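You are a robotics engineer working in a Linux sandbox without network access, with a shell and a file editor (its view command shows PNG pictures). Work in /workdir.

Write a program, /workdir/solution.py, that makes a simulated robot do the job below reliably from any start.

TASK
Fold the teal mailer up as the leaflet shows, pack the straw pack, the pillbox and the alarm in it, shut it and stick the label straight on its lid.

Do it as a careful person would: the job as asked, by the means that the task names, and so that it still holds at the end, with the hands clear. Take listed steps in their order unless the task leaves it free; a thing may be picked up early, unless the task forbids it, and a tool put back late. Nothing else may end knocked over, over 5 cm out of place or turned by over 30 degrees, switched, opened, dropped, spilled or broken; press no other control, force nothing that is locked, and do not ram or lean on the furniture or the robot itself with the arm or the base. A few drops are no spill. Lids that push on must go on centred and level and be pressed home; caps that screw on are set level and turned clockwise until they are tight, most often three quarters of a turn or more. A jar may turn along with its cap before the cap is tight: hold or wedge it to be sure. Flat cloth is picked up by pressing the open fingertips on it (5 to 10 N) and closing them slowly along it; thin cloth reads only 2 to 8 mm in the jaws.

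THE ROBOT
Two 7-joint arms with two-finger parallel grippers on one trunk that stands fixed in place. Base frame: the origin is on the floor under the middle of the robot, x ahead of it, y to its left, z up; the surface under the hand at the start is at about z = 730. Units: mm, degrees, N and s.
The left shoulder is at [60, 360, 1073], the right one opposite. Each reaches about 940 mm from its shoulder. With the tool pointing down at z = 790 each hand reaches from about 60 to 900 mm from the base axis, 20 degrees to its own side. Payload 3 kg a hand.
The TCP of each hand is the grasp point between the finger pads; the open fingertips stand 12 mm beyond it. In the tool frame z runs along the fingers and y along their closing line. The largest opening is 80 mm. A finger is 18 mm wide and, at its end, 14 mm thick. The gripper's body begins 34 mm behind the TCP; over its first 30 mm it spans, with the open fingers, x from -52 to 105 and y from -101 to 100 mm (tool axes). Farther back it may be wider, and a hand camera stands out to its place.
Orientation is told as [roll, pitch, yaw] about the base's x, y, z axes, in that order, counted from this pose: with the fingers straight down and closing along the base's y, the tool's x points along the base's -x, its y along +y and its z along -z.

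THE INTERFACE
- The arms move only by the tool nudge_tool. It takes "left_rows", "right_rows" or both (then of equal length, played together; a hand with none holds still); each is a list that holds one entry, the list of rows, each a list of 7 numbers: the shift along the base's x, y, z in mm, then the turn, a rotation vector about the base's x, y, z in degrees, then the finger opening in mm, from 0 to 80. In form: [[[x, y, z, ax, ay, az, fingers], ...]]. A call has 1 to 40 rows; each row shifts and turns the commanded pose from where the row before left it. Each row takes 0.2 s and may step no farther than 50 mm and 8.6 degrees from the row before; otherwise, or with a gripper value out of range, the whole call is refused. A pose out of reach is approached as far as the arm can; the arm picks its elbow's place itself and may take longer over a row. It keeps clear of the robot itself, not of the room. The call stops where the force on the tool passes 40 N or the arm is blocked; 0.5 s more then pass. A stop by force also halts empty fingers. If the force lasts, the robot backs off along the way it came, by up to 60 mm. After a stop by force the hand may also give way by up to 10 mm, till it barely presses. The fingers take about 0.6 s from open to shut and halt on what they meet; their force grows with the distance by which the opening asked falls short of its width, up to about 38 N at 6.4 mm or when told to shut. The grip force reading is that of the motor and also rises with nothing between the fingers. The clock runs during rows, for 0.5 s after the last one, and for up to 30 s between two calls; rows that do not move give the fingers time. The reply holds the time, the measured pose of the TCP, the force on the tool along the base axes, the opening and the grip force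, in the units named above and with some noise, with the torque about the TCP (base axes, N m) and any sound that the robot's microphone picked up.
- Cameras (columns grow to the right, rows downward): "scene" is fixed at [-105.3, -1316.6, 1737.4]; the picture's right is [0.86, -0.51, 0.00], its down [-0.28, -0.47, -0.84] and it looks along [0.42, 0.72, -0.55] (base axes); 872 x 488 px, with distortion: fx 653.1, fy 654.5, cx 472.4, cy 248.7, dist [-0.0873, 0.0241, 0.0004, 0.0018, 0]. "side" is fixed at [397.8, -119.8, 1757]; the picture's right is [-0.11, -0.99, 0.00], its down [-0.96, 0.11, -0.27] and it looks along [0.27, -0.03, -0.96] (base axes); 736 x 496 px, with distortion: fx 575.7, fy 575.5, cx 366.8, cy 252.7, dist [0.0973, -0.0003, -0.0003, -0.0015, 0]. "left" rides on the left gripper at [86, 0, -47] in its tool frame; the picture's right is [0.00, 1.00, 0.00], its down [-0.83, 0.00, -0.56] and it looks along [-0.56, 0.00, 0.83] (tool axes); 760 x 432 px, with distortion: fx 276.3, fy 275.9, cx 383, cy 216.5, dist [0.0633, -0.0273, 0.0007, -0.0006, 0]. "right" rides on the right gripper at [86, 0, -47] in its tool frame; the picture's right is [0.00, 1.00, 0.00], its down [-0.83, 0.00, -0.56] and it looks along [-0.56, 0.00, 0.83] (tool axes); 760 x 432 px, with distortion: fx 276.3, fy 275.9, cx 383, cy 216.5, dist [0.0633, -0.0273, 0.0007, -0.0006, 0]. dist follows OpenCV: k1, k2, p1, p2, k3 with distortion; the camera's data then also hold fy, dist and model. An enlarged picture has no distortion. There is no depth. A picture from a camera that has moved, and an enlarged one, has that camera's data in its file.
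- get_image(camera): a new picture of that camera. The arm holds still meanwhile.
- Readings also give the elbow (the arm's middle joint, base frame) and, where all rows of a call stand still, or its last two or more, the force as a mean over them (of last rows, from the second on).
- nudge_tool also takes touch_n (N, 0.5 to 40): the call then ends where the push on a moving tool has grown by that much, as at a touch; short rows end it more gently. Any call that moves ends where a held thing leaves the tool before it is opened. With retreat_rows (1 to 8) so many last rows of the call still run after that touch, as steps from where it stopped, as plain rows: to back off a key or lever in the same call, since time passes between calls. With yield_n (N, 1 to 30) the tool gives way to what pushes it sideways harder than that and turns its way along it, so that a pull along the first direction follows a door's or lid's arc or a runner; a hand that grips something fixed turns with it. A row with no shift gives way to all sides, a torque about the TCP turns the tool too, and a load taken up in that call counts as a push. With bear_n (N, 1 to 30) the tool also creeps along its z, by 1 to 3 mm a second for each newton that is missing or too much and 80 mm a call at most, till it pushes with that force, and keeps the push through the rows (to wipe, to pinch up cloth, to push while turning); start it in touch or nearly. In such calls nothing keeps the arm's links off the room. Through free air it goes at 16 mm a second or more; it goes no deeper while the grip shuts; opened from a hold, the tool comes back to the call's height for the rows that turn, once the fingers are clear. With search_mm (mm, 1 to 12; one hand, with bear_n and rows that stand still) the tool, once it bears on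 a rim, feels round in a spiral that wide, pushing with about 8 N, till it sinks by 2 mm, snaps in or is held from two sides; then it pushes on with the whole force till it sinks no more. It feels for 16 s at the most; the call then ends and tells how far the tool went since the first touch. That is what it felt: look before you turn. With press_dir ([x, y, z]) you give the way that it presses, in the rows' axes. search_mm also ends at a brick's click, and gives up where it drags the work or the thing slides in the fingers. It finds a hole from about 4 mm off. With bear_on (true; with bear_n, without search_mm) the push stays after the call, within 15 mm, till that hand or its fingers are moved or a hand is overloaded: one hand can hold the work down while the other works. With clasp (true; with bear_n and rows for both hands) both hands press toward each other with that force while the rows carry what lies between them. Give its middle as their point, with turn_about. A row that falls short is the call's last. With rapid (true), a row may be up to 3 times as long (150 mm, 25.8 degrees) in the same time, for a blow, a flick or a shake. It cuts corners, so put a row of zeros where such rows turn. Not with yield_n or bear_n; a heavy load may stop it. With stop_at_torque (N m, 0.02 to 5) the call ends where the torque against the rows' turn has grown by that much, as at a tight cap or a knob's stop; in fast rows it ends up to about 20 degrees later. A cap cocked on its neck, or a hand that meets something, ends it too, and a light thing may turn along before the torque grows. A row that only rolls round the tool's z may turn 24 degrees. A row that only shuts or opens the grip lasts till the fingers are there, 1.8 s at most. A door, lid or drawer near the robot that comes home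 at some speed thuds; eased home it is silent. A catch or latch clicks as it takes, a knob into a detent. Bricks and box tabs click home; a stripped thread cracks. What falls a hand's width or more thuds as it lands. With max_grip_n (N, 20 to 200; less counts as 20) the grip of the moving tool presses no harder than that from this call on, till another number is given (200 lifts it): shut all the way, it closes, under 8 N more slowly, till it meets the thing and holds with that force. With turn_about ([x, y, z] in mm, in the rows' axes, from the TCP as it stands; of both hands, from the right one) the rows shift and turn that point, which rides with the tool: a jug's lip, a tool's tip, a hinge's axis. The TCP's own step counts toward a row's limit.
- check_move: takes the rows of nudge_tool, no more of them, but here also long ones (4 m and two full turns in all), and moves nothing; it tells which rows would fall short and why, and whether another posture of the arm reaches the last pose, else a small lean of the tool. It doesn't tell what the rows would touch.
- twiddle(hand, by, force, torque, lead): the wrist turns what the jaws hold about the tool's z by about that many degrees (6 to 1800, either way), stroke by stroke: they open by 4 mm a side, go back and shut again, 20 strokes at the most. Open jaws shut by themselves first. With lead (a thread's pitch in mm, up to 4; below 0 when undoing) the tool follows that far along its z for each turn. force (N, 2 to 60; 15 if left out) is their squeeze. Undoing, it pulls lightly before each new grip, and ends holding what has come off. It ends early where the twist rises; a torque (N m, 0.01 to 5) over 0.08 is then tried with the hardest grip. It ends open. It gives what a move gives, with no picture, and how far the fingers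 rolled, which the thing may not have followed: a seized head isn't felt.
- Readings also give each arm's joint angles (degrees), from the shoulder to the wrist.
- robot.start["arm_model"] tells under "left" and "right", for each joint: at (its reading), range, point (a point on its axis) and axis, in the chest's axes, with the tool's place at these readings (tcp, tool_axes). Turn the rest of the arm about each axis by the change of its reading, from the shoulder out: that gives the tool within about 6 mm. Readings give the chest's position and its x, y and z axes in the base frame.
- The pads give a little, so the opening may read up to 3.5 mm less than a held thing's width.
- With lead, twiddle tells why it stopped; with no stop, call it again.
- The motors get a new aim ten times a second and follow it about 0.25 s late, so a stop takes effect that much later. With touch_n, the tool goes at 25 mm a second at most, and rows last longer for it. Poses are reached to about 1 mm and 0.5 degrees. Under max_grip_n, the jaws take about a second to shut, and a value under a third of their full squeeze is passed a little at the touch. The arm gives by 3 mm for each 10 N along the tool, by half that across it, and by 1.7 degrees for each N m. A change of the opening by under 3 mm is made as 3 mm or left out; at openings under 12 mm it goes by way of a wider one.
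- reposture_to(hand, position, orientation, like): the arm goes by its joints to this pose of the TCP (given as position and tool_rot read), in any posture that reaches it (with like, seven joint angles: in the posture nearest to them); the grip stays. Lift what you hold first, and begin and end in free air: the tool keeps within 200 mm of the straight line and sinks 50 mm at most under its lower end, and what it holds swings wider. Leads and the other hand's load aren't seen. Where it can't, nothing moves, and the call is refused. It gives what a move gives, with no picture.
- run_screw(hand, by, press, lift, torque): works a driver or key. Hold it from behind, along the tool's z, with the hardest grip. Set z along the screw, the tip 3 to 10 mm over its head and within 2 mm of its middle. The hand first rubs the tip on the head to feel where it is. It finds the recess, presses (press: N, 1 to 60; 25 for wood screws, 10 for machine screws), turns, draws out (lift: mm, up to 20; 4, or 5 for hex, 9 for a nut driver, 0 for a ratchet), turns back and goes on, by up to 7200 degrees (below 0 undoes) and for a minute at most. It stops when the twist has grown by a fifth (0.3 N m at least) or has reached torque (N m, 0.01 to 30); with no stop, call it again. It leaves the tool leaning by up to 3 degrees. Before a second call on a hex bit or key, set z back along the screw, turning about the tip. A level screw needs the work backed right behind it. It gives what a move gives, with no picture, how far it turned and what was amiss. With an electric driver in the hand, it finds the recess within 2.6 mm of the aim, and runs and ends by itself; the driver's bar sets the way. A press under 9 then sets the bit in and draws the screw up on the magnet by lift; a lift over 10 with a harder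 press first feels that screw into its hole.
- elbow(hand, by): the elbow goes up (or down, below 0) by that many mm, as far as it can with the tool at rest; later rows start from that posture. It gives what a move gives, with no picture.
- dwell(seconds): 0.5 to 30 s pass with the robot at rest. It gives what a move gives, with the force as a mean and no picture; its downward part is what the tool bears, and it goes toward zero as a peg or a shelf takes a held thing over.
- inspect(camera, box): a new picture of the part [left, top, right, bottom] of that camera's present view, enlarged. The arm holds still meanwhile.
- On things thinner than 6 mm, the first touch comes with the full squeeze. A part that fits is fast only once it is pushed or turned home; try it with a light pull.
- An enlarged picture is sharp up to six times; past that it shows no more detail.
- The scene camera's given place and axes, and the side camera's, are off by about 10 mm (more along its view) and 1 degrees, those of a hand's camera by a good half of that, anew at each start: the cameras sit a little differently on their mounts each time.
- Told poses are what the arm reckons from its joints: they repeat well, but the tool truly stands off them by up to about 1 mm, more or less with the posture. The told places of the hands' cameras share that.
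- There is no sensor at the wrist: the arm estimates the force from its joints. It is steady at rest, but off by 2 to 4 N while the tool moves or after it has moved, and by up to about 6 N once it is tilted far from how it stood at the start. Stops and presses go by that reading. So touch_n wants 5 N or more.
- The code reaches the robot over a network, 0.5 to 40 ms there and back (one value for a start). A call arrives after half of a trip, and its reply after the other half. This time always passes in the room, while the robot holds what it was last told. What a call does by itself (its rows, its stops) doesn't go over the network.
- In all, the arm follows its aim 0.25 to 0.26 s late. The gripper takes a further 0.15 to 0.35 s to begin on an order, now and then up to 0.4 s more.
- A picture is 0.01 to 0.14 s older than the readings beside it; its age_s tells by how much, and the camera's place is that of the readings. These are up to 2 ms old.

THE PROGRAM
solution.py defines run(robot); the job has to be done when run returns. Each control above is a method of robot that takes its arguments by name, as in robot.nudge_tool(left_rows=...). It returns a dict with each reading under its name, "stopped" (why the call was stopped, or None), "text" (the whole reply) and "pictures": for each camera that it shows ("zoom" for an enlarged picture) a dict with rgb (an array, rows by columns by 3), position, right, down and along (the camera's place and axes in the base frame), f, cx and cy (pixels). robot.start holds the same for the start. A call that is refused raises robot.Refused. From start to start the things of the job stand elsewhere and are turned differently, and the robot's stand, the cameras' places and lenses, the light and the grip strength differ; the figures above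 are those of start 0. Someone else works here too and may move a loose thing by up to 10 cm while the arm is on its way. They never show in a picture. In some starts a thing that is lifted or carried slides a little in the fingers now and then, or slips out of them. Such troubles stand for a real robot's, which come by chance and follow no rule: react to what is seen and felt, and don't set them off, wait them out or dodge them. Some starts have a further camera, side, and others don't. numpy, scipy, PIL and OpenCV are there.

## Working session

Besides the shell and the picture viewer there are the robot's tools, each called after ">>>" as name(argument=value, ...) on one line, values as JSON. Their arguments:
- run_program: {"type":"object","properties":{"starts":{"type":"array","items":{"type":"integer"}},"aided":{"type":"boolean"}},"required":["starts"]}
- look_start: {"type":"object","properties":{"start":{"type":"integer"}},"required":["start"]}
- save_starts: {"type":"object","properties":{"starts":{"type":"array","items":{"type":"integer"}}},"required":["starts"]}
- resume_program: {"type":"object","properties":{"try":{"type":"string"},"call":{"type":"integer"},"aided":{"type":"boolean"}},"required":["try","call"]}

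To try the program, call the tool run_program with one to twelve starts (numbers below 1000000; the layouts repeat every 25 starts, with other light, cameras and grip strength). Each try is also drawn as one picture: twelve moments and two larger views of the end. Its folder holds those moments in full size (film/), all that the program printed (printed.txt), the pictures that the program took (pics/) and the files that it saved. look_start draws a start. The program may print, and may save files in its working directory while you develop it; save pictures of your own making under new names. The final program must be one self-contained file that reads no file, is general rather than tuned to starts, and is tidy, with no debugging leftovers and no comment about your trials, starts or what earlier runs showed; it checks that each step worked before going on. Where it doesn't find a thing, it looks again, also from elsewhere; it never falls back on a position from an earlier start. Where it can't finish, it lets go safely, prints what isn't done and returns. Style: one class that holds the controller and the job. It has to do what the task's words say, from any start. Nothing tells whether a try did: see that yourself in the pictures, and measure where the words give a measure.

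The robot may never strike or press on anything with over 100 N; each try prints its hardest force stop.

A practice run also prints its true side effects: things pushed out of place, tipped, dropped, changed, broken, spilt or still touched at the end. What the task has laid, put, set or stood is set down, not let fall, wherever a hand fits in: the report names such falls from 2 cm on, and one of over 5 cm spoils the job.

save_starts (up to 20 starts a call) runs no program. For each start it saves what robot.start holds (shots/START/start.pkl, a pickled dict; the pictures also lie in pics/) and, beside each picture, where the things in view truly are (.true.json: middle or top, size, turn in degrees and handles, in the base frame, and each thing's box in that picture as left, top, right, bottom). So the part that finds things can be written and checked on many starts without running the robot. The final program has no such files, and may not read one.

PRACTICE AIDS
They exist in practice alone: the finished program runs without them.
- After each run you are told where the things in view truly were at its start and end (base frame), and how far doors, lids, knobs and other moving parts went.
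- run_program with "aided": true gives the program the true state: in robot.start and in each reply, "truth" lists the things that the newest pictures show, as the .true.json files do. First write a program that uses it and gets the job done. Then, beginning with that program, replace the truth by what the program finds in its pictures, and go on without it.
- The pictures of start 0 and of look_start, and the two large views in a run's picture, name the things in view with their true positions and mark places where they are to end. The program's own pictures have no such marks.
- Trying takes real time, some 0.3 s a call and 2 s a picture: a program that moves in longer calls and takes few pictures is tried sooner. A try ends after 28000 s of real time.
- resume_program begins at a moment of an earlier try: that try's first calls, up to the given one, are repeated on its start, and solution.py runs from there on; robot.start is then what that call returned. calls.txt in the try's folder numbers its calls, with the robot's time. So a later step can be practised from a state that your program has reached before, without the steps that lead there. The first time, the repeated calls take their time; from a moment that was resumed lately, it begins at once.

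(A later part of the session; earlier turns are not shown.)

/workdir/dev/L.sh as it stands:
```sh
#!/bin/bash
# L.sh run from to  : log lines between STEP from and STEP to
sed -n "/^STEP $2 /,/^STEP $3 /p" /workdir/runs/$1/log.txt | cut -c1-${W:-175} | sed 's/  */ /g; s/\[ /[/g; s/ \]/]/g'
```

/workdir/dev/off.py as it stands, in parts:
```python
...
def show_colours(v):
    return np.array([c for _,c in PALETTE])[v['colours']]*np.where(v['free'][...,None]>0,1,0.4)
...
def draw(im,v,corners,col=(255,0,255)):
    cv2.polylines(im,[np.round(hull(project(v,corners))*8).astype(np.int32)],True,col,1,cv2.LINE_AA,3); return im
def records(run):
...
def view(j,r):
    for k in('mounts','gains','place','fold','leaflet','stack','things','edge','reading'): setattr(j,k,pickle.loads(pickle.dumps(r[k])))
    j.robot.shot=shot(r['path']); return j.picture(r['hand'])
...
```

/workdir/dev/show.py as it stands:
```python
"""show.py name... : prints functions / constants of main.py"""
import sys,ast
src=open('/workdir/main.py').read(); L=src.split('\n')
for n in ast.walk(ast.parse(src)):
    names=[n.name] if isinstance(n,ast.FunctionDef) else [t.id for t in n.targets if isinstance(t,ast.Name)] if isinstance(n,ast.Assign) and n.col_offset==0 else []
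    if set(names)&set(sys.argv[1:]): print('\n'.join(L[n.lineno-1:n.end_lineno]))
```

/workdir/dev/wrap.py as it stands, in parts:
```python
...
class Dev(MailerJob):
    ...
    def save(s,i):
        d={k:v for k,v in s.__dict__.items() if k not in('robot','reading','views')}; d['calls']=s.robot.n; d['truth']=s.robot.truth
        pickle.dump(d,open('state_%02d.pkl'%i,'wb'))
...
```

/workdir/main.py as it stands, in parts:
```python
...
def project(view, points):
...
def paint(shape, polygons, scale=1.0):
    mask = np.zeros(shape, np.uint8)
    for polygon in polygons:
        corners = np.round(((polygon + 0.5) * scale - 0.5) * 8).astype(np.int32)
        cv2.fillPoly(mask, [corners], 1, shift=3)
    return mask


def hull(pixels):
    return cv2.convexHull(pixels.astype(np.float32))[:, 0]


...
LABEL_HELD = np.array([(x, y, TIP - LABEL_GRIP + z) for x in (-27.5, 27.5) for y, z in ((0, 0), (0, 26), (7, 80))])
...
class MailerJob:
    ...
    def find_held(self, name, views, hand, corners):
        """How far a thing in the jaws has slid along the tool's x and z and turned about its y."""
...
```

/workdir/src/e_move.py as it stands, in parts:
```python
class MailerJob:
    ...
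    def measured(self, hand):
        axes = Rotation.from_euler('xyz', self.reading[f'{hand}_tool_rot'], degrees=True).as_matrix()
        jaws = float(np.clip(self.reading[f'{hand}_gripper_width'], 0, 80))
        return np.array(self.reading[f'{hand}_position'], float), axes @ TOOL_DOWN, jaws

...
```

```bash
cd /workdir; ls runs/079_start10/pics/*.png | tail -26 | tr '\n' ' '; cat dev/tile.py; python dev/show.py peeling_path laying_path LABEL_WATCH LABEL_HELD LABEL_PIN THINGS fit_solid
```

```text
runs/079_start10/pics/614_right.png runs/079_start10/pics/616_right.png runs/079_start10/pics/623_left.png runs/079_start10/pics/626_right.png runs/079_start10/pics/628_right.png runs/079_start10/pics/634_left.png runs/079_start10/pics/635_right.png runs/079_start10/pics/637_left.png runs/079_start10/pics/638_right.png runs/079_start10/pics/641_left.png runs/079_start10/pics/642_right.png runs/079_start10/pics/644_left.png runs/079_start10/pics/645_right.png runs/079_start10/pics/648_left.png runs/079_start10/pics/649_right.png runs/079_start10/pics/651_right.png runs/079_start10/pics/656_left.png runs/079_start10/pics/657_right.png runs/079_start10/pics/659_left.png runs/079_start10/pics/660_right.png runs/079_start10/pics/663_left.png runs/079_start10/pics/664_right.png runs/079_start10/pics/666_left.png runs/079_start10/pics/667_right.png runs/079_start10/pics/670_left.png runs/079_start10/pics/671_right.png import sys,cv2,numpy as np,os
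# tile.py out cols width files...
out=sys.argv[1]; cols=int(sys.argv[2]); w=int(sys.argv[3]); fs=sys.argv[4:]
ims=[]
for f in fs:
    im=cv2.imread(f); h=int(im.shape[0]*w/im.shape[1]); im=cv2.resize(im,(w,h),interpolation=cv2.INTER_AREA)
    cv2.putText(im,os.path.basename(f)[:-4],(3,14),0,0.5,(0,0,255),1); ims.append(im)
rows=[]
for i in range(0,len(ims),cols):
    r=ims[i:i+cols]; H=max(a.shape[0] for a in r)
    R=np.zeros((H,w*cols,3),np.uint8)
    for j,a in enumerate(r): R[:a.shape[0],j*w:(j+1)*w]=a
    rows.append(R)
cv2.imwrite(out,np.vstack(rows))
THINGS = {'straw pack': ((130, 36, 0, 16), 'pink white', 'pink', 'table teal'),
          'pillbox': ((119, 32, 16, 16), 'red orange yellow green blue violet white', 'blue violet', 'table teal'),
          'alarm': ((62, 40, 9, 15), 'grey black red white', 'red pink', 'table teal'),
          'label': ((55, 80, 75, 75), 'white', 'white', 'grey black shade')}
def fit_solid(views, colours, corners_at, start, steps):
    """Finds the values for which a solid's outline covers certain colours best; and their share."""
    votes = [colour_votes(view, colours) for view in views]
    values, _ = climb(lambda values: covered(views, votes, corners_at(values)), start, steps, 5)
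    return values, filled(views, colours, corners_at(values))
def peeling_path(lean=45):
    """In the label's frame: pinches its tab in the plane that runs through the tab's root, and peels."""
    cos, sin = cos_sin(lean)
    root = LABEL_TAB - 40

    def tip(y, z, jaws=0):
        return pose((0, y, FEEDER[3] + z), tool(0, lean, -90), jaws)

    y, z = root - (LABEL_TAB - LABEL_GRIP) * sin, (LABEL_TAB - LABEL_GRIP) * cos
    return dict(approach=([tip(-90, 90, 50), tip(y - 32, z + 2, 50)], 20, 8),
                enter=([tip(y, z, 50)], 4, 8),
                pinch=([tip(y, z)] * 6, 4, 8),
                peel=([tip(y, z) for y, z in ((-18, 26), (-5, 48), (5, 70), (5, 110))], 4, 8))
def laying_path():
    """Lowers the hanging label till its far end lies on the lid; draws the fingers off its tab."""
    def tip(y, z, jaws=0):
        return pose((LABEL_X, y, LID_TOP + z), tool(0, 52, -90), jaws, (0, 0, TIP - 4))

    return dict(approach=([tip(-9, 130), tip(-9, 58)], 15, 8),
                lay=([tip(-9.3, 44.5), tip(-17.5, 31), tip(-21.5, 19)], 3, 8),
                release=([tip(-17.5, 24, 13)] * 4, 3, 8),
                leave=([tip(-25, 26, 13), tip(-40, 30, 13), tip(-60, 34, 13)], 3, 8),
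                away=([tip(-70, 130, 13)], 25, 8))
LABEL_HELD = np.array([(x, y, TIP - LABEL_GRIP + z) for x in (-27.5, 27.5) for y, z in ((0, 0), (0, 26), (7, 80))])
LABEL_PIN = resting_on((LABEL_X, 32, LID_TOP), tool(90, 32, 90), 0)
LABEL_WATCH = moved(LABEL_PIN, (0, 58, 80))
```

```bash
cd /workdir; P=runs/079_start10/pics; python dev/tile.py /tmp/a.png 2 760 $P/616_right.png $P/623_left.png $P/626_right.png $P/628_right.png
```

```text
(no output)
```

View /tmp/a.png

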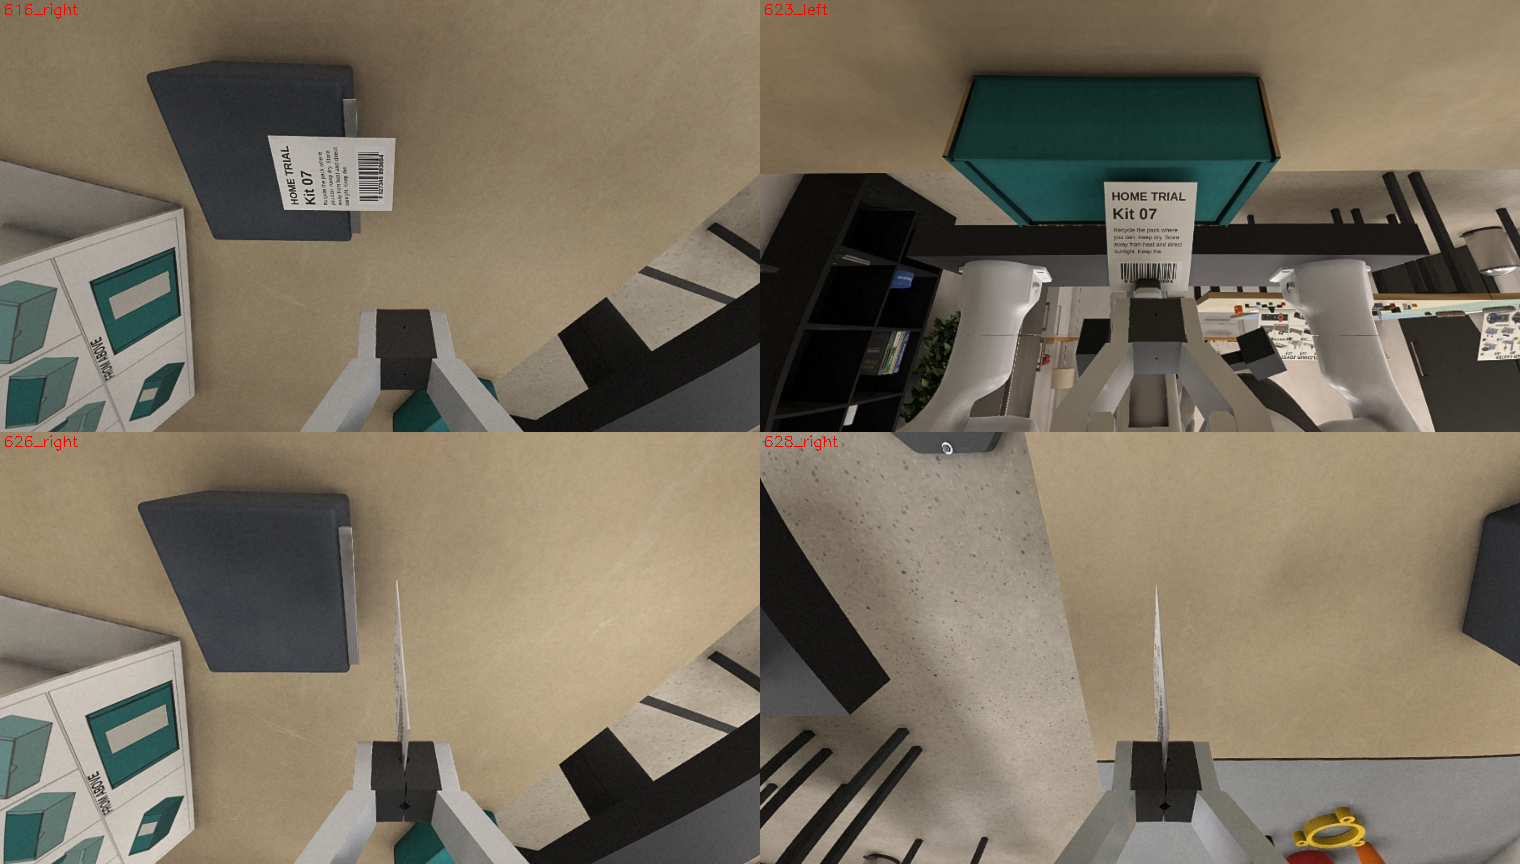

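```bash
cd /workdir; python dev/show.py COLOURS name_colours coloured colour_votes filled covered overlap; cat dev/off.py; cat dev/t_h.py; grep -h "held label" runs/07[789]*/log.txt
```

```text
COLOURS = {'table': (140, 125, 97), 'pink': (165, 100, 120), 'red': (125, 40, 35),
           'orange': (150, 75, 32), 'yellow': (150, 120, 28), 'green': (45, 95, 48),
           'teal': (40, 88, 86), 'blue': (40, 63, 112), 'violet': (78, 45, 108),
           'grey': (80, 80, 77), 'white': (180, 177, 166), 'black': (42, 44, 46), 'shade': (38, 34, 26)}
def overlap(votes, polygons, scale=1.0):
    """The sum of a map of votes within the polygons."""
    return cv2.sumElems(votes * paint(votes.shape, polygons, scale))[0]
def name_colours(rgb):
    """For each pixel, the number of the nearest in PALETTE; hue counts more than brightness."""
    def features(colours):
        logs = np.log(colours + 10)
        return logs - 0.72 * logs.mean(-1, keepdims=True)

    known = features(np.array([colour for _, colour in PALETTE], np.float32))
    seen = features(cv2.GaussianBlur(rgb, (0, 0), 0.7))
    return np.argmax(seen @ known.T - (known ** 2).sum(1) / 2, -1).astype(np.uint8)
def coloured(view, names):
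    return np.array([name in names.split() for name, _ in PALETTE])[view['colours']]
def colour_votes(view, wanted, tolerated='grey'):
    """+1 where a view shows the wanted colours, 0 where tolerated ones or the robot, else -1."""
    return np.float32(np.where(coloured(view, wanted), 1, coloured(view, tolerated) - 1)) * view['free']
def covered(views, votes, corners):
    """The sum of the views' votes within the outline of a solid."""
    return sum(overlap(vote, [hull(project(view, corners))]) for view, vote in zip(views, votes))
def filled(views, colours, corners):
    """The share of a solid's visible outline that shows certain colours."""
    shown = covered(views, [coloured(view, colours) * view['free'] for view in views], corners)
    return shown / max(150, covered(views, [view['free'] for view in views], corners))
"""Offline views from a run's pictures."""
import sys,pickle,json,glob,os,numpy as np,cv2
sys.path.insert(0,'/workdir')
import main; from main import *
np.set_printoptions(precision=1,suppress=True,linewidth=220)
class Fake:
    Refused=ValueError
    def get_image(s,camera): return {'pictures':{camera:s.shot}}
def job(run,step):
    d=pickle.load(open('/workdir/runs/%s/state_%02d.pkl'%(run,step),'rb')); j=MailerJob.__new__(MailerJob); j.__dict__.update(d); j.robot=Fake(); j.run_name=run; return j
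def shot(path):
    d=json.load(open(path[:-4]+'.json')); d['rgb']=cv2.imread(path)[...,::-1].copy(); return d
def view_old(j,n,jaws=80):
    p=glob.glob('/workdir/runs/%s/pics/%03d_*.png'%(j.run_name,n))[0]; hand=p.split('_')[-1][:-4]; s=shot(p); j.robot.shot=s
    A=np.array([s['right'],s['down'],s['along']]); C=np.array([[0,1,0],[-.829,0,-.559],[-.559,0,.829]]); ax=Rotation.from_matrix(A.T@C).as_matrix(); tcp=np.array(s['position'])-ax@[86,0,-47]
    j.robot_solids=lambda viewer:[tcp+finger_corners(jaws,sg)@ax.T for sg in (1,-1)]
    j.measured=lambda h:(tcp,ax,jaws)
    return j.picture(hand)
def show_colours(v):
    return np.array([c for _,c in PALETTE])[v['colours']]*np.where(v['free'][...,None]>0,1,0.4)
def save(name,ims,cols=2):
    ims=[np.clip(i,0,255).astype(np.uint8) for i in ims]; ims+=[ims[0]*0]*(-len(ims)%cols)
    cv2.imwrite(name,np.vstack([np.hstack(ims[i:i+cols]) for i in range(0,len(ims),cols)])[...,::-1])
def draw(im,v,corners,col=(255,0,255)):
    cv2.polylines(im,[np.round(hull(project(v,corners))*8).astype(np.int32)],True,col,1,cv2.LINE_AA,3); return im
def records(run):
    f=open('/workdir/runs/%s/views.pkl'%run,'rb'); out=[]
    while True:
        try: out.append(pickle.load(f))
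        except EOFError: break
    pics=sorted(p for p in glob.glob('/workdir/runs/%s/pics/*.png'%run) if not p.split('/')[-1].startswith('000') and p.endswith(('left.png','right.png')))
    eyes=[(p,np.array(json.load(open(p[:-4]+'.json'))['position'])) for p in pics]; k=0
    for r in out:
        while np.abs(eyes[k][1]-r['eye']).max()>.06: k+=1
        r['path']=eyes[k][0]; k+=1
    return out
def view(j,r):
    for k in('mounts','gains','place','fold','leaflet','stack','things','edge','reading'): setattr(j,k,pickle.loads(pickle.dumps(r[k])))
    j.robot.shot=shot(r['path']); return j.picture(r['hand'])
def true_fold(r): return {n[12:]:t['now'] for n,t in r['truth'].items() if 'now' in t and n.startswith('teal mailer ')}
def crop(im,v,place,size=260,scale=2):
    c=project(v,placed(place,[[0,10,30]]))[0].astype(int); im=np.pad(im,((size,size),(size,size),(0,0))); h=size//2
    return cv2.resize(im[c[1]+size-h:c[1]+size+h,c[0]+size-h:c[0]+size+h],None,fx=scale,fy=scale,interpolation=cv2.INTER_CUBIC)
import sys; from off import *
ims=[]
for run in sys.argv[1:]:
    R=records(run); j=job(run,13)
    for a,b in zip(R,R[1:]):
        if a['call']+1==b['call'] and 'pack' in a['by'] and 'pick_up' not in a['by'] and a['hand']=='left' and 'look' not in a['by']:
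            views=[view(j,a),view(j,b)]; tcp,axes,w=j.measured('left')
            name=min((n for n in ITEMS if n in b['truth']),key=lambda n:np.linalg.norm(np.array(b['truth'][n]['centre'])-tcp)); t=b['truth'][name]
            size,colours=THINGS[name][:2]; best=None
            for grip,_,aw in grips_for(name):
                if aw>0: continue
            grip=grips_for(name)[0][0]
            true=(np.array(t['centre'])-tcp)@axes
            out=[]
            for col,sz in((colours,(*size[:2],0,size[3])),(colours.replace(' teal',''),size)):
                corners=(block_corners(sz)-grip[0])@grip[1]
                at=lambda s:tcp+(corners@turn([0,s[2],0]).T+[s[0],0,s[1]])@axes.T
                s,sh=fit_solid(views,col,at,(0,0,0),(6,3,4)); out+=[s,'%.2f'%sh]
                s,sh=fit_solid(views,col,lambda s:at([s[0],0,0]),(0,),(6,)); out+=[s,'%.2f |'%sh]
            print(run[4:],name[:5],true,*out)
            if run.endswith('16'): ims+=[draw(v['rgb'].copy(),v,at([0,0,0]))[::2,::2] for v in views]+[show_colours(v)[::2,::2] for v in views]
save('/tmp/h.png',ims,4)
      held label [ 0.  -1.5  2. ] (array([ 1.6,  2.7, 34.6]), array([ 0. ,  2.3, 30.6]), -90.0, 41)
      held label [0.8 5.4 1.5] (array([ 1.8,  3. , 40.7]), array([ 0. ,  2.3, 30.6]), -89.0, 42)
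      held label [0.8 2.6 0.5] (array([-0.9,  2.1, 37.5]), array([ 0. ,  2.3, 30.6]), -86.0, 43)
      held label [ 3.  -2.2 -1.5] (array([-0.9,  3.9, 32.7]), array([ 0. ,  2.3, 30.6]), -87.0, 44)
      held label [0.4 3.8 0. ] (array([ 0.8,  2.6, 41.2]), array([ 0. ,  2.3, 30.6]), -88.0, 43)
      held label [0.  3.6 0. ] (array([ 1.1,  4.8, 40.7]), array([ 0. ,  2.3, 30.6]), -91.0, 43)
      held label [ 1.3 -3.4  1.5] (array([ 1.1,  2. , 35.1]), array([ 0. ,  2.3, 30.6]), -91.0, 43)
      held label [1.1 8.2 0. ] (array([-0. ,  1.8, 45.8]), array([ 0. ,  2.3, 30.6]), -88.0, 42)
      held label [ 2.6 -3.8 -1. ] (array([ 1.5,  1.2, 33.2]), array([ 0. ,  2.3, 30.6]), -87.0, 42)
      held label [ 1.1 -1.9  0.2] (array([ 0.6,  2.1, 34.7]), array([ 0. ,  2.3, 30.6]), -89.0, 42)
      held label None (array([ 0.7,  2.3, 40.7]), array([ 0. ,  2.3, 30.6]), -91.0, 43)
      held label [ 1.1 -5.2 -0.5] (array([ 1.5,  2.7, 31.6]), array([ 0. ,  2.3, 30.6]), -89.0, 43)
      held label [ 1.9 -0.8  1. ] (array([ 1. ,  2.8, 34.8]), array([ 0. ,  2.3, 30.6]), -89.0, 43)
      held label [0.  3.9 0. ] (array([-1. ,  1.5, 40.4]), array([ 0. ,  2.3, 30.6]), -91.0, 42)
      held label [-0.8 -1.5  0. ] (array([ 0.1,  2.7, 32.9]), array([ 0. ,  2.3, 30.6]), -88.0, 43)
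      held label [ 0.  -2.2  0. ] (array([-0.5,  2.2, 35.4]), array([ 0. ,  2.3, 30.6]), -90.0, 43)
      held label [1.5 0.4 1. ] (array([ 1. ,  1.6, 37.2]), array([ 0. ,  2.3, 30.6]), -90.0, 42)
```

```bash
cd /workdir/dev; export OMP_NUM_THREADS=1 OPENBLAS_NUM_THREADS=1; python show.py PALETTE LABEL_TAB LABEL_GRIP; cat > t_l.py <<'E'
import sys,glob; from off import *
ims=[]; out=[]
for run in sorted(p.split('/')[-1] for p in glob.glob('/workdir/runs/07[6789]_start*')):
    if not os.path.exists('/workdir/runs/%s/state_18.pkl'%run): continue
    try: R=records(run)
    except Exception as e: print(run,e); continue
    j=job(run,18)
    for r in R:
        if 'peel_label' in r['by'] and r['hand']=='left' and 'search' not in r['by']:
            v=view(j,r); tcp,axes,w=j.measured('right')
            C=tcp+LABEL_HELD@axes.T
            mid=tcp+np.array([(x,y,z) for x in(-18,18) for y,z in((0,25),(5,62))])@axes.T
            m=paint(v['teal'].shape,[hull(project(v,mid))],1.0)>0.5
            px=v['rgb'][m]; paper=np.median(px[px.sum(1)>np.median(px.sum(1))],0)
            t=r['truth'].get('label')
            print(run,paper,'%.2f'%np.log(paper[0]/paper[2]),'w',w,j.find_held('label',[v],'right',LABEL_HELD))
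            c=project(v,C).mean(0).astype(int)
            cr=lambda im:im[c[1]-110:c[1]+80,c[0]-95:c[0]+95]
            ims+=[cr(draw(v['rgb'].copy(),v,C)),cr(show_colours(v))]
            out.append((run,v,tcp,axes,t))
pickle.dump(out,open('/tmp/labels.pkl','wb'))
save('/tmp/h.png',ims,8)
E
python t_l.py
```

```text
PALETTE = [(name, np.multiply(colour, light)) for name, colour in COLOURS.items()
           for light in LIGHTS.get(name, (1, 0.5, 0.27))]
LABEL_TAB = 26                  # the stiff end of the label that overhangs the peel bar
LABEL_GRIP = 17                 # how much of that the fingers take
077_start1 [166.9 161.5 147.7] 0.12 w 0.3 [ 0.  -1.5  2. ]
077_start12 [167.4 162.3 150.7] 0.11 w 0.3 [0.8 5.4 1.5]
077_start6 [147.4 141.5 126.2] 0.16 w 0.3 [0.8 2.6 0.5]
077_start7 [144.8 139.4 126.5] 0.14 w 0.4 [ 3.  -2.2 -1.5]
078_start0 [171.1 166.7 154.7] 0.10 w 0.4 [0.4 3.8 0. ]
078_start23 [144.8 139.8 127.2] 0.13 w 0.4 [0.  3.6 0. ]
078_start3 [159.1 153.5 141.8] 0.11 w 0.4 [ 1.3 -3.4  1.5]
078_start4 [152.5 148.6 135.1] 0.12 w 0.3 [1.1 8.2 0. ]
078_start5 [161.5 156.  143.5] 0.12 w 0.3 [ 2.6 -3.8 -1. ]
078_start9 [152.6 146.8 133.2] 0.14 w 0.3 [ 1.1 -1.9  0.2]
079_start10 [158.8 149.3 129. ] 0.21 w 0.4 None
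079_start11 [149.4 144.2 132.6] 0.12 w 0.5 [ 1.1 -5.2 -0.5]
079_start13 [143.6 136.7 122. ] 0.16 w 0.4 [ 1.9 -0.8  1. ]
079_start15 [149.5 146.6 135.3] 0.10 w 0.5 [0.  3.9 0. ]
079_start17 [143.7 139.9 127.5] 0.12 w 0.3 [-0.8 -1.5  0. ]
079_start18 [150.6 146.4 133.1] 0.12 w 0.3 [ 0.  -2.2  0. ]
079_start2 [156.3 151.1 138.2] 0.12 w 0.4 [1.5 0.4 1. ]
```

View /tmp/h.png

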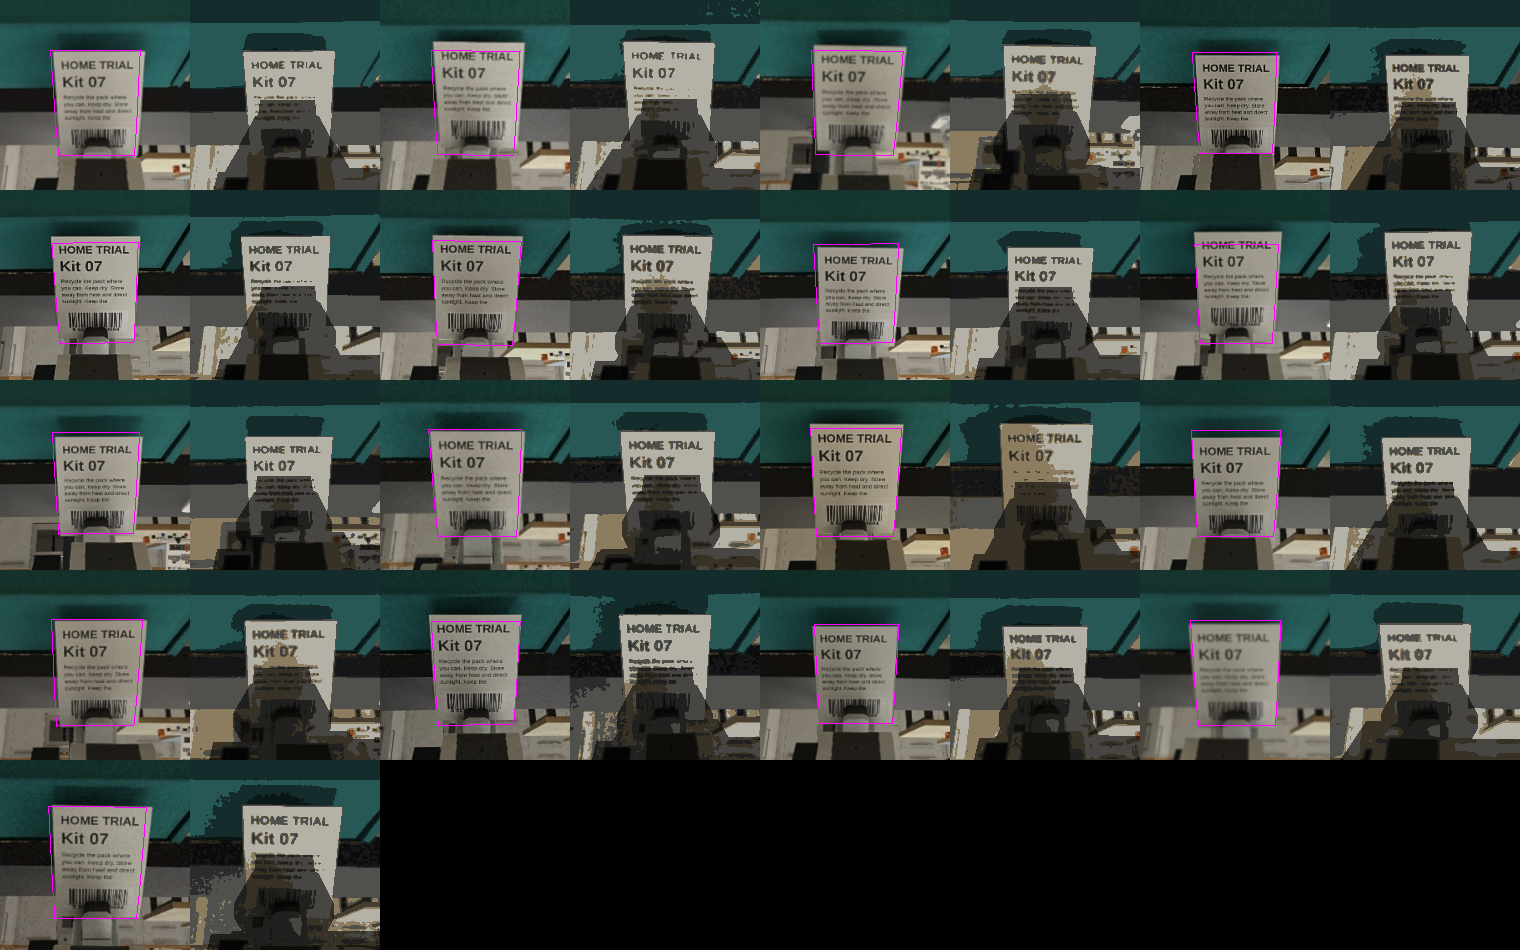

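```bash
cd /workdir/dev; export OMP_NUM_THREADS=1 OPENBLAS_NUM_THREADS=1; cat > /tmp/w.py <<'E'
import sys,glob; sys.path.insert(0,'/workdir/dev'); from off import *
for run in sorted(p.split('/')[-1] for p in glob.glob('/workdir/runs/079_start*')):
    R=records(run)
    print(run,[r['reading']['right_gripper_width'] for r in R if r['reading']['right_gripper_width']<3][:14], {h:g.round(2).tolist() for h,g in R[-1]['gains'].items()})
E
python /tmp/w.py; cd ..; W=220 dev/L.sh 079_start14 9 12; cat runs/079_start14/printed.txt; python dev/show.py HOLDS flap_path LIGHTS
```

```text
079_start10 [0.0, 0.0, 0.0, 0.0, 0.0, 0.0, 0.0, 0.0, 0.0, 0.0, 0.0, 0.0, 0.0, 0.4] {'left': [0.9399999976158142, 0.9300000071525574, 0.8700000047683716], 'right': [1.0499999523162842, 1.0499999523162842, 0.9700000286102295]}
079_start11 [0.0, 0.0, 0.0, 0.0, 0.0, 0.0, 0.0, 0.0, 0.0, 0.5] {'left': [0.8600000143051147, 0.8299999833106995, 0.8299999833106995], 'right': [0.8100000023841858, 0.800000011920929, 0.800000011920929]}
079_start13 [0.0, 0.0, 0.0, 0.0, 0.0, 0.0, 0.0, 0.0, 0.0, 0.0, 0.0, 0.0, 0.0, 0.4] {'left': [0.7200000286102295, 0.7300000190734863, 0.7099999785423279], 'right': [0.800000011920929, 0.8399999737739563, 0.8399999737739563]}
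079_start14 [0.0, 0.0, 0.0, 0.0, 0.0, 0.0, 0.0, 0.0] {'left': [0.8899999856948853, 0.8600000143051147, 0.8100000023841858], 'right': [0.949999988079071, 0.9399999976158142, 0.8700000047683716]}
079_start15 [0.0, 0.0, 0.0, 0.0, 0.0, 0.0, 0.0, 0.0, 0.0, 0.0, 0.0, 0.0, 0.0, 0.5] {'left': [0.949999988079071, 0.9399999976158142, 0.8899999856948853], 'right': [0.8600000143051147, 0.8600000143051147, 0.8299999833106995]}
079_start17 [0.0, 0.0, 0.0, 0.0, 0.0, 0.0, 0.0, 0.0, 0.0, 0.0, 0.0, 0.0, 0.0, 0.3] {'left': [0.9200000166893005, 0.9300000071525574, 0.9200000166893005], 'right': [0.9700000286102295, 0.9599999785423279, 0.9399999976158142]}
079_start18 [0.0, 0.0, 0.0, 0.0, 0.0, 0.0, 0.0, 0.0, 0.0, 0.3] {'left': [0.8100000023841858, 0.8199999928474426, 0.800000011920929], 'right': [0.8299999833106995, 0.8299999833106995, 0.800000011920929]}
079_start2 [0.0, 0.0, 0.0, 0.0, 0.0, 0.0, 0.0, 0.0, 0.0, 0.4] {'left': [0.9599999785423279, 0.9300000071525574, 0.9200000166893005], 'right': [0.8299999833106995, 0.8799999952316284, 0.8999999761581421]}
STEP 9 roll the left side over call 276 t 636.2
 pinch c282 r F[3 0 0] [-0.3 0.7 0.1] 
 approach c284 l[-248 -15 27] e[1 0 0] F[-1 1 1] g0/17 r F[2 0 0] [-0.2 0.7 0.1] 
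 wedge c286 l[-220 -15 10] e[1 0 0] F[-2 1 0] g0/17 r F[2 0 -1] [1.8 1.4 -0.1] 
 lift c288 l[-155 -22 92] e[0 -1 1] F[-2 2 -1] g0/17 r F[3 0 6] [1.1 2.3 -0.2] liw 7 lwt 8 low 58 
 over c289 l[-90 -21 55] e[1 -1 2] F[-2 2 0] g80/0 r F[2 1 5] [1.1 2.3 -0.2] lwt 78 low 90 liw 10 
 feel c290 l[-90 -21 56] e[0 -1 2] F[-1 1 0] g80/0 r F[2 1 5] [1.1 2.3 -0.2] lwt 78 low 90 liw 10 
 down c294 l[-82 -22 30] e[0 0 1] F[-1 1 2] g44/1 [-6.8 2.7 -2.9] liw 39 low 89 lwt 98 
 feel c295 l[-90 -22 27] e[0 0 2] F[0 1 3] g9/5 [0.9 7.6 0.1] liw 109 low 90 lwt 71 
 SOUND call 296 heard: click
 bear c296 l[-89 -21 19] e[0 0 10] F[-6 -6 29] g10/6 [1.2 7.7 0.3] low 90 liw 89 lwt 92 
 bear c298 l[-86 -20 19] e[0 0 10] F[-6 -9 29] g19/0 [2.5 8.7 -0.3] liw 87 low 90 lwt 92 
 leave c300 l[-192 -42 127] e[-2 -2 -3] F[0 1 0] g35/0 [1.2 8.8 0.4] lwt 92 low 90 liw 88 
 look c304 t701 [616.4 -59.7 -89.4] err [0.8 0.1 -0.1] share 0.92 fw 91/91 bw 89/89 l -2/-3 *low 89/90 *lwt 90/92 *liw 90/88 cpu 1
STEP 10 fold the tuck flap call 304 t 700.7
 pinch c312 r[40 -53 37] e[0 0 0] F[2 0 0] g3/24 [0.9 -0.8 0.1] 
 look c325 t733 [503. 40. -90.] err [164.5 -51. 6.5] share 0.04 fw 91/89 bw 89/89 l -2/-4 cpu 6
 INTERRUPTED the mailer does not look as it should ['in_place:1952', 'keep_in_place:1929', 'attempt:1945', 'look:1592']
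 at c325 [164.5 -51. 6.5] 
 look c334 t746 [503. 40. -90.] err [172.2 -49.8 11.5] share 0.08 fw 91/89 bw 89/89 *l -58/-4 *tf 71/-0 cpu 7
FAILED fold the tuck flap RuntimeError('the mailer does not look as it should')
END call 335 t 749.7 real 942
Interrupted: the mailer does not look as it should
Gave up (the mailer does not look as it should). Not done: fold the tuck flap; fold the right wing; fold the left wing; pack the straw pack; pack the pillbox; pack the alarm; raise the lid; shut the lid; stick the label on; smooth the label down.
LIGHTS = {'table': (1, 0.5), 'grey': (1,), 'white': (1,), 'shade': (1,)}
HOLDS = {'beside the floor': (resting_on((100, 21, CARD), tool(90, 21, 90), 80), 24),
         'outer wall': (resting_on((147, 0, CARD), tool(0, 20, 0), 50), 20),
         'top of the front wall': (pose((55, -57, 63.5), leaning(-15, 0), 0, (0, 95, -34)), 19),
         'top of the side wall': (pose((86.5, -15, 65.2), tool(0), 0, (-52, 0, -45)), 20)}
def flap_path(lid=-12, bent=0):
    """Pinches the tuck flap, and bends it forward while it takes the lid back out of the way."""
    def pinch(tilt, flap, jaws=0, along=35):
        return pose(lid_point(20, tilt, 100, flap, along), tool(0, tilt + flap, -90), jaws)

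    bend = ((-20, 24), (-35, 44), (-52, 64), (-68, 82), (-80, 95), (-90, 106), (-101, FLAP_BEND))
    return dict(approach=([pinch(lid, bent, 70, 90), pinch(lid, bent, 70)], 20, 8),
                bend=([pinch(tilt, flap) for tilt, flap in bend if tilt < lid or flap == FLAP_BEND], 8, 4),
                ease=([pinch(-80, 94), pinch(-62, FLAP_REST + 2)], 8, 4),
                leave=([pinch(-62, FLAP_REST + 2, 30, 100)], 20, 8))
```

View /workdir/runs/079_start14/film.png

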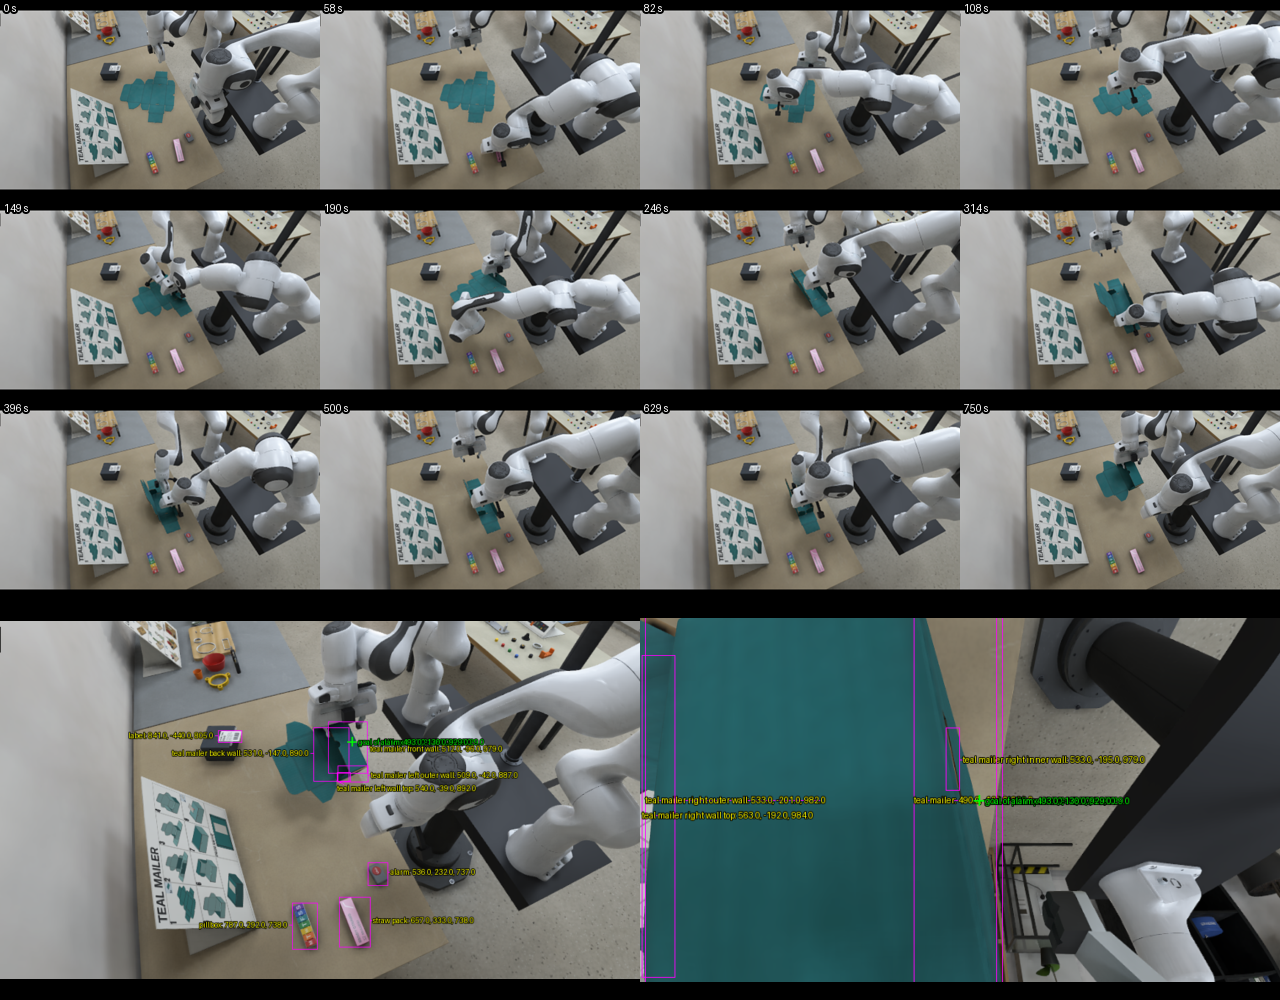

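```bash
cd /workdir; sed -n '304,336p' runs/079_start14/calls.txt | tr '\n' ';'; echo; grep -n "" runs/079_start14/log.txt | sed -n '/STEP 10/,$p' | cut -c1-260; ls runs/079_start14/pics/*.png | tail -14 | xargs -n1 basename | tr '\n' ' '; python dev/show.py clamp; P=runs/079_start14/pics; python dev/tile.py /tmp/a.png 2 760 $(ls $P/*.png | tail -12 | head -4)
```

```text
304 701.0 s get_image;305 702.9 s nudge_tool;306 705.2 s reposture_to;307 706.6 s reposture_to;308 708.9 s reposture_to;309 710.5 s reposture_to;310 713.4 s nudge_tool;311 714.8 s nudge_tool;312 716.7 s nudge_tool;313 720.0 s nudge_tool;314 721.9 s nudge_tool;315 723.0 s nudge_tool;316 724.7 s nudge_tool;317 726.3 s nudge_tool;318 726.3 s get_image;319 726.5 s get_image;320 728.4 s nudge_tool;321 728.4 s get_image;322 728.6 s get_image;323 732.7 s nudge_tool;324 732.7 s get_image;325 732.8 s get_image;326 737.1 s nudge_tool;327 737.1 s get_image;328 737.2 s get_image;329 740.8 s nudge_tool;330 740.8 s get_image;331 741.1 s get_image;332 746.1 s nudge_tool;333 746.1 s get_image;334 746.3 s get_image;335 749.7 s nudge_tool;
130:STEP 10 fold the tuck flap call 304 t 700.7
131:      pinch c312 r[ 40 -53  37] e[0 0 0] F[2 0 0] g3/24 [ 0.9 -0.8  0.1]   
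132:   look c325 t733 [503.  40. -90.] err [164.5 -51.    6.5] share 0.04 fw 91/89 bw 89/89 l -2/-4 cpu 6
133:   INTERRUPTED the mailer does not look as it should ['in_place:1952', 'keep_in_place:1929', 'attempt:1945', 'look:1592']
134:      at c325 [164.5 -51.    6.5]   
135:   look c334 t746 [503.  40. -90.] err [172.2 -49.8  11.5] share 0.08 fw 91/89 bw 89/89 *l -58/-4 *tf 71/-0 cpu 7
136:FAILED fold the tuck flap RuntimeError('the mailer does not look as it should')
137:END call 335 t 749.7 real 942
345_left.png 346_right.png 360_left.png 361_right.png 363_left.png 364_right.png 366_left.png 367_right.png 369_left.png 370_right.png 373_left.png 374_right.png 376_left.png 377_right.png def clamp(jaws=0, x=55, right=8, forward=0):
    """The front wall between the fingers, which make it lean forward by some degrees."""
    return swung_about(pose((x, -51.5, 37), leaning(right, 0, 0), jaws), np.array([0, -51.5, HALF]), [forward, 0, 0])
```

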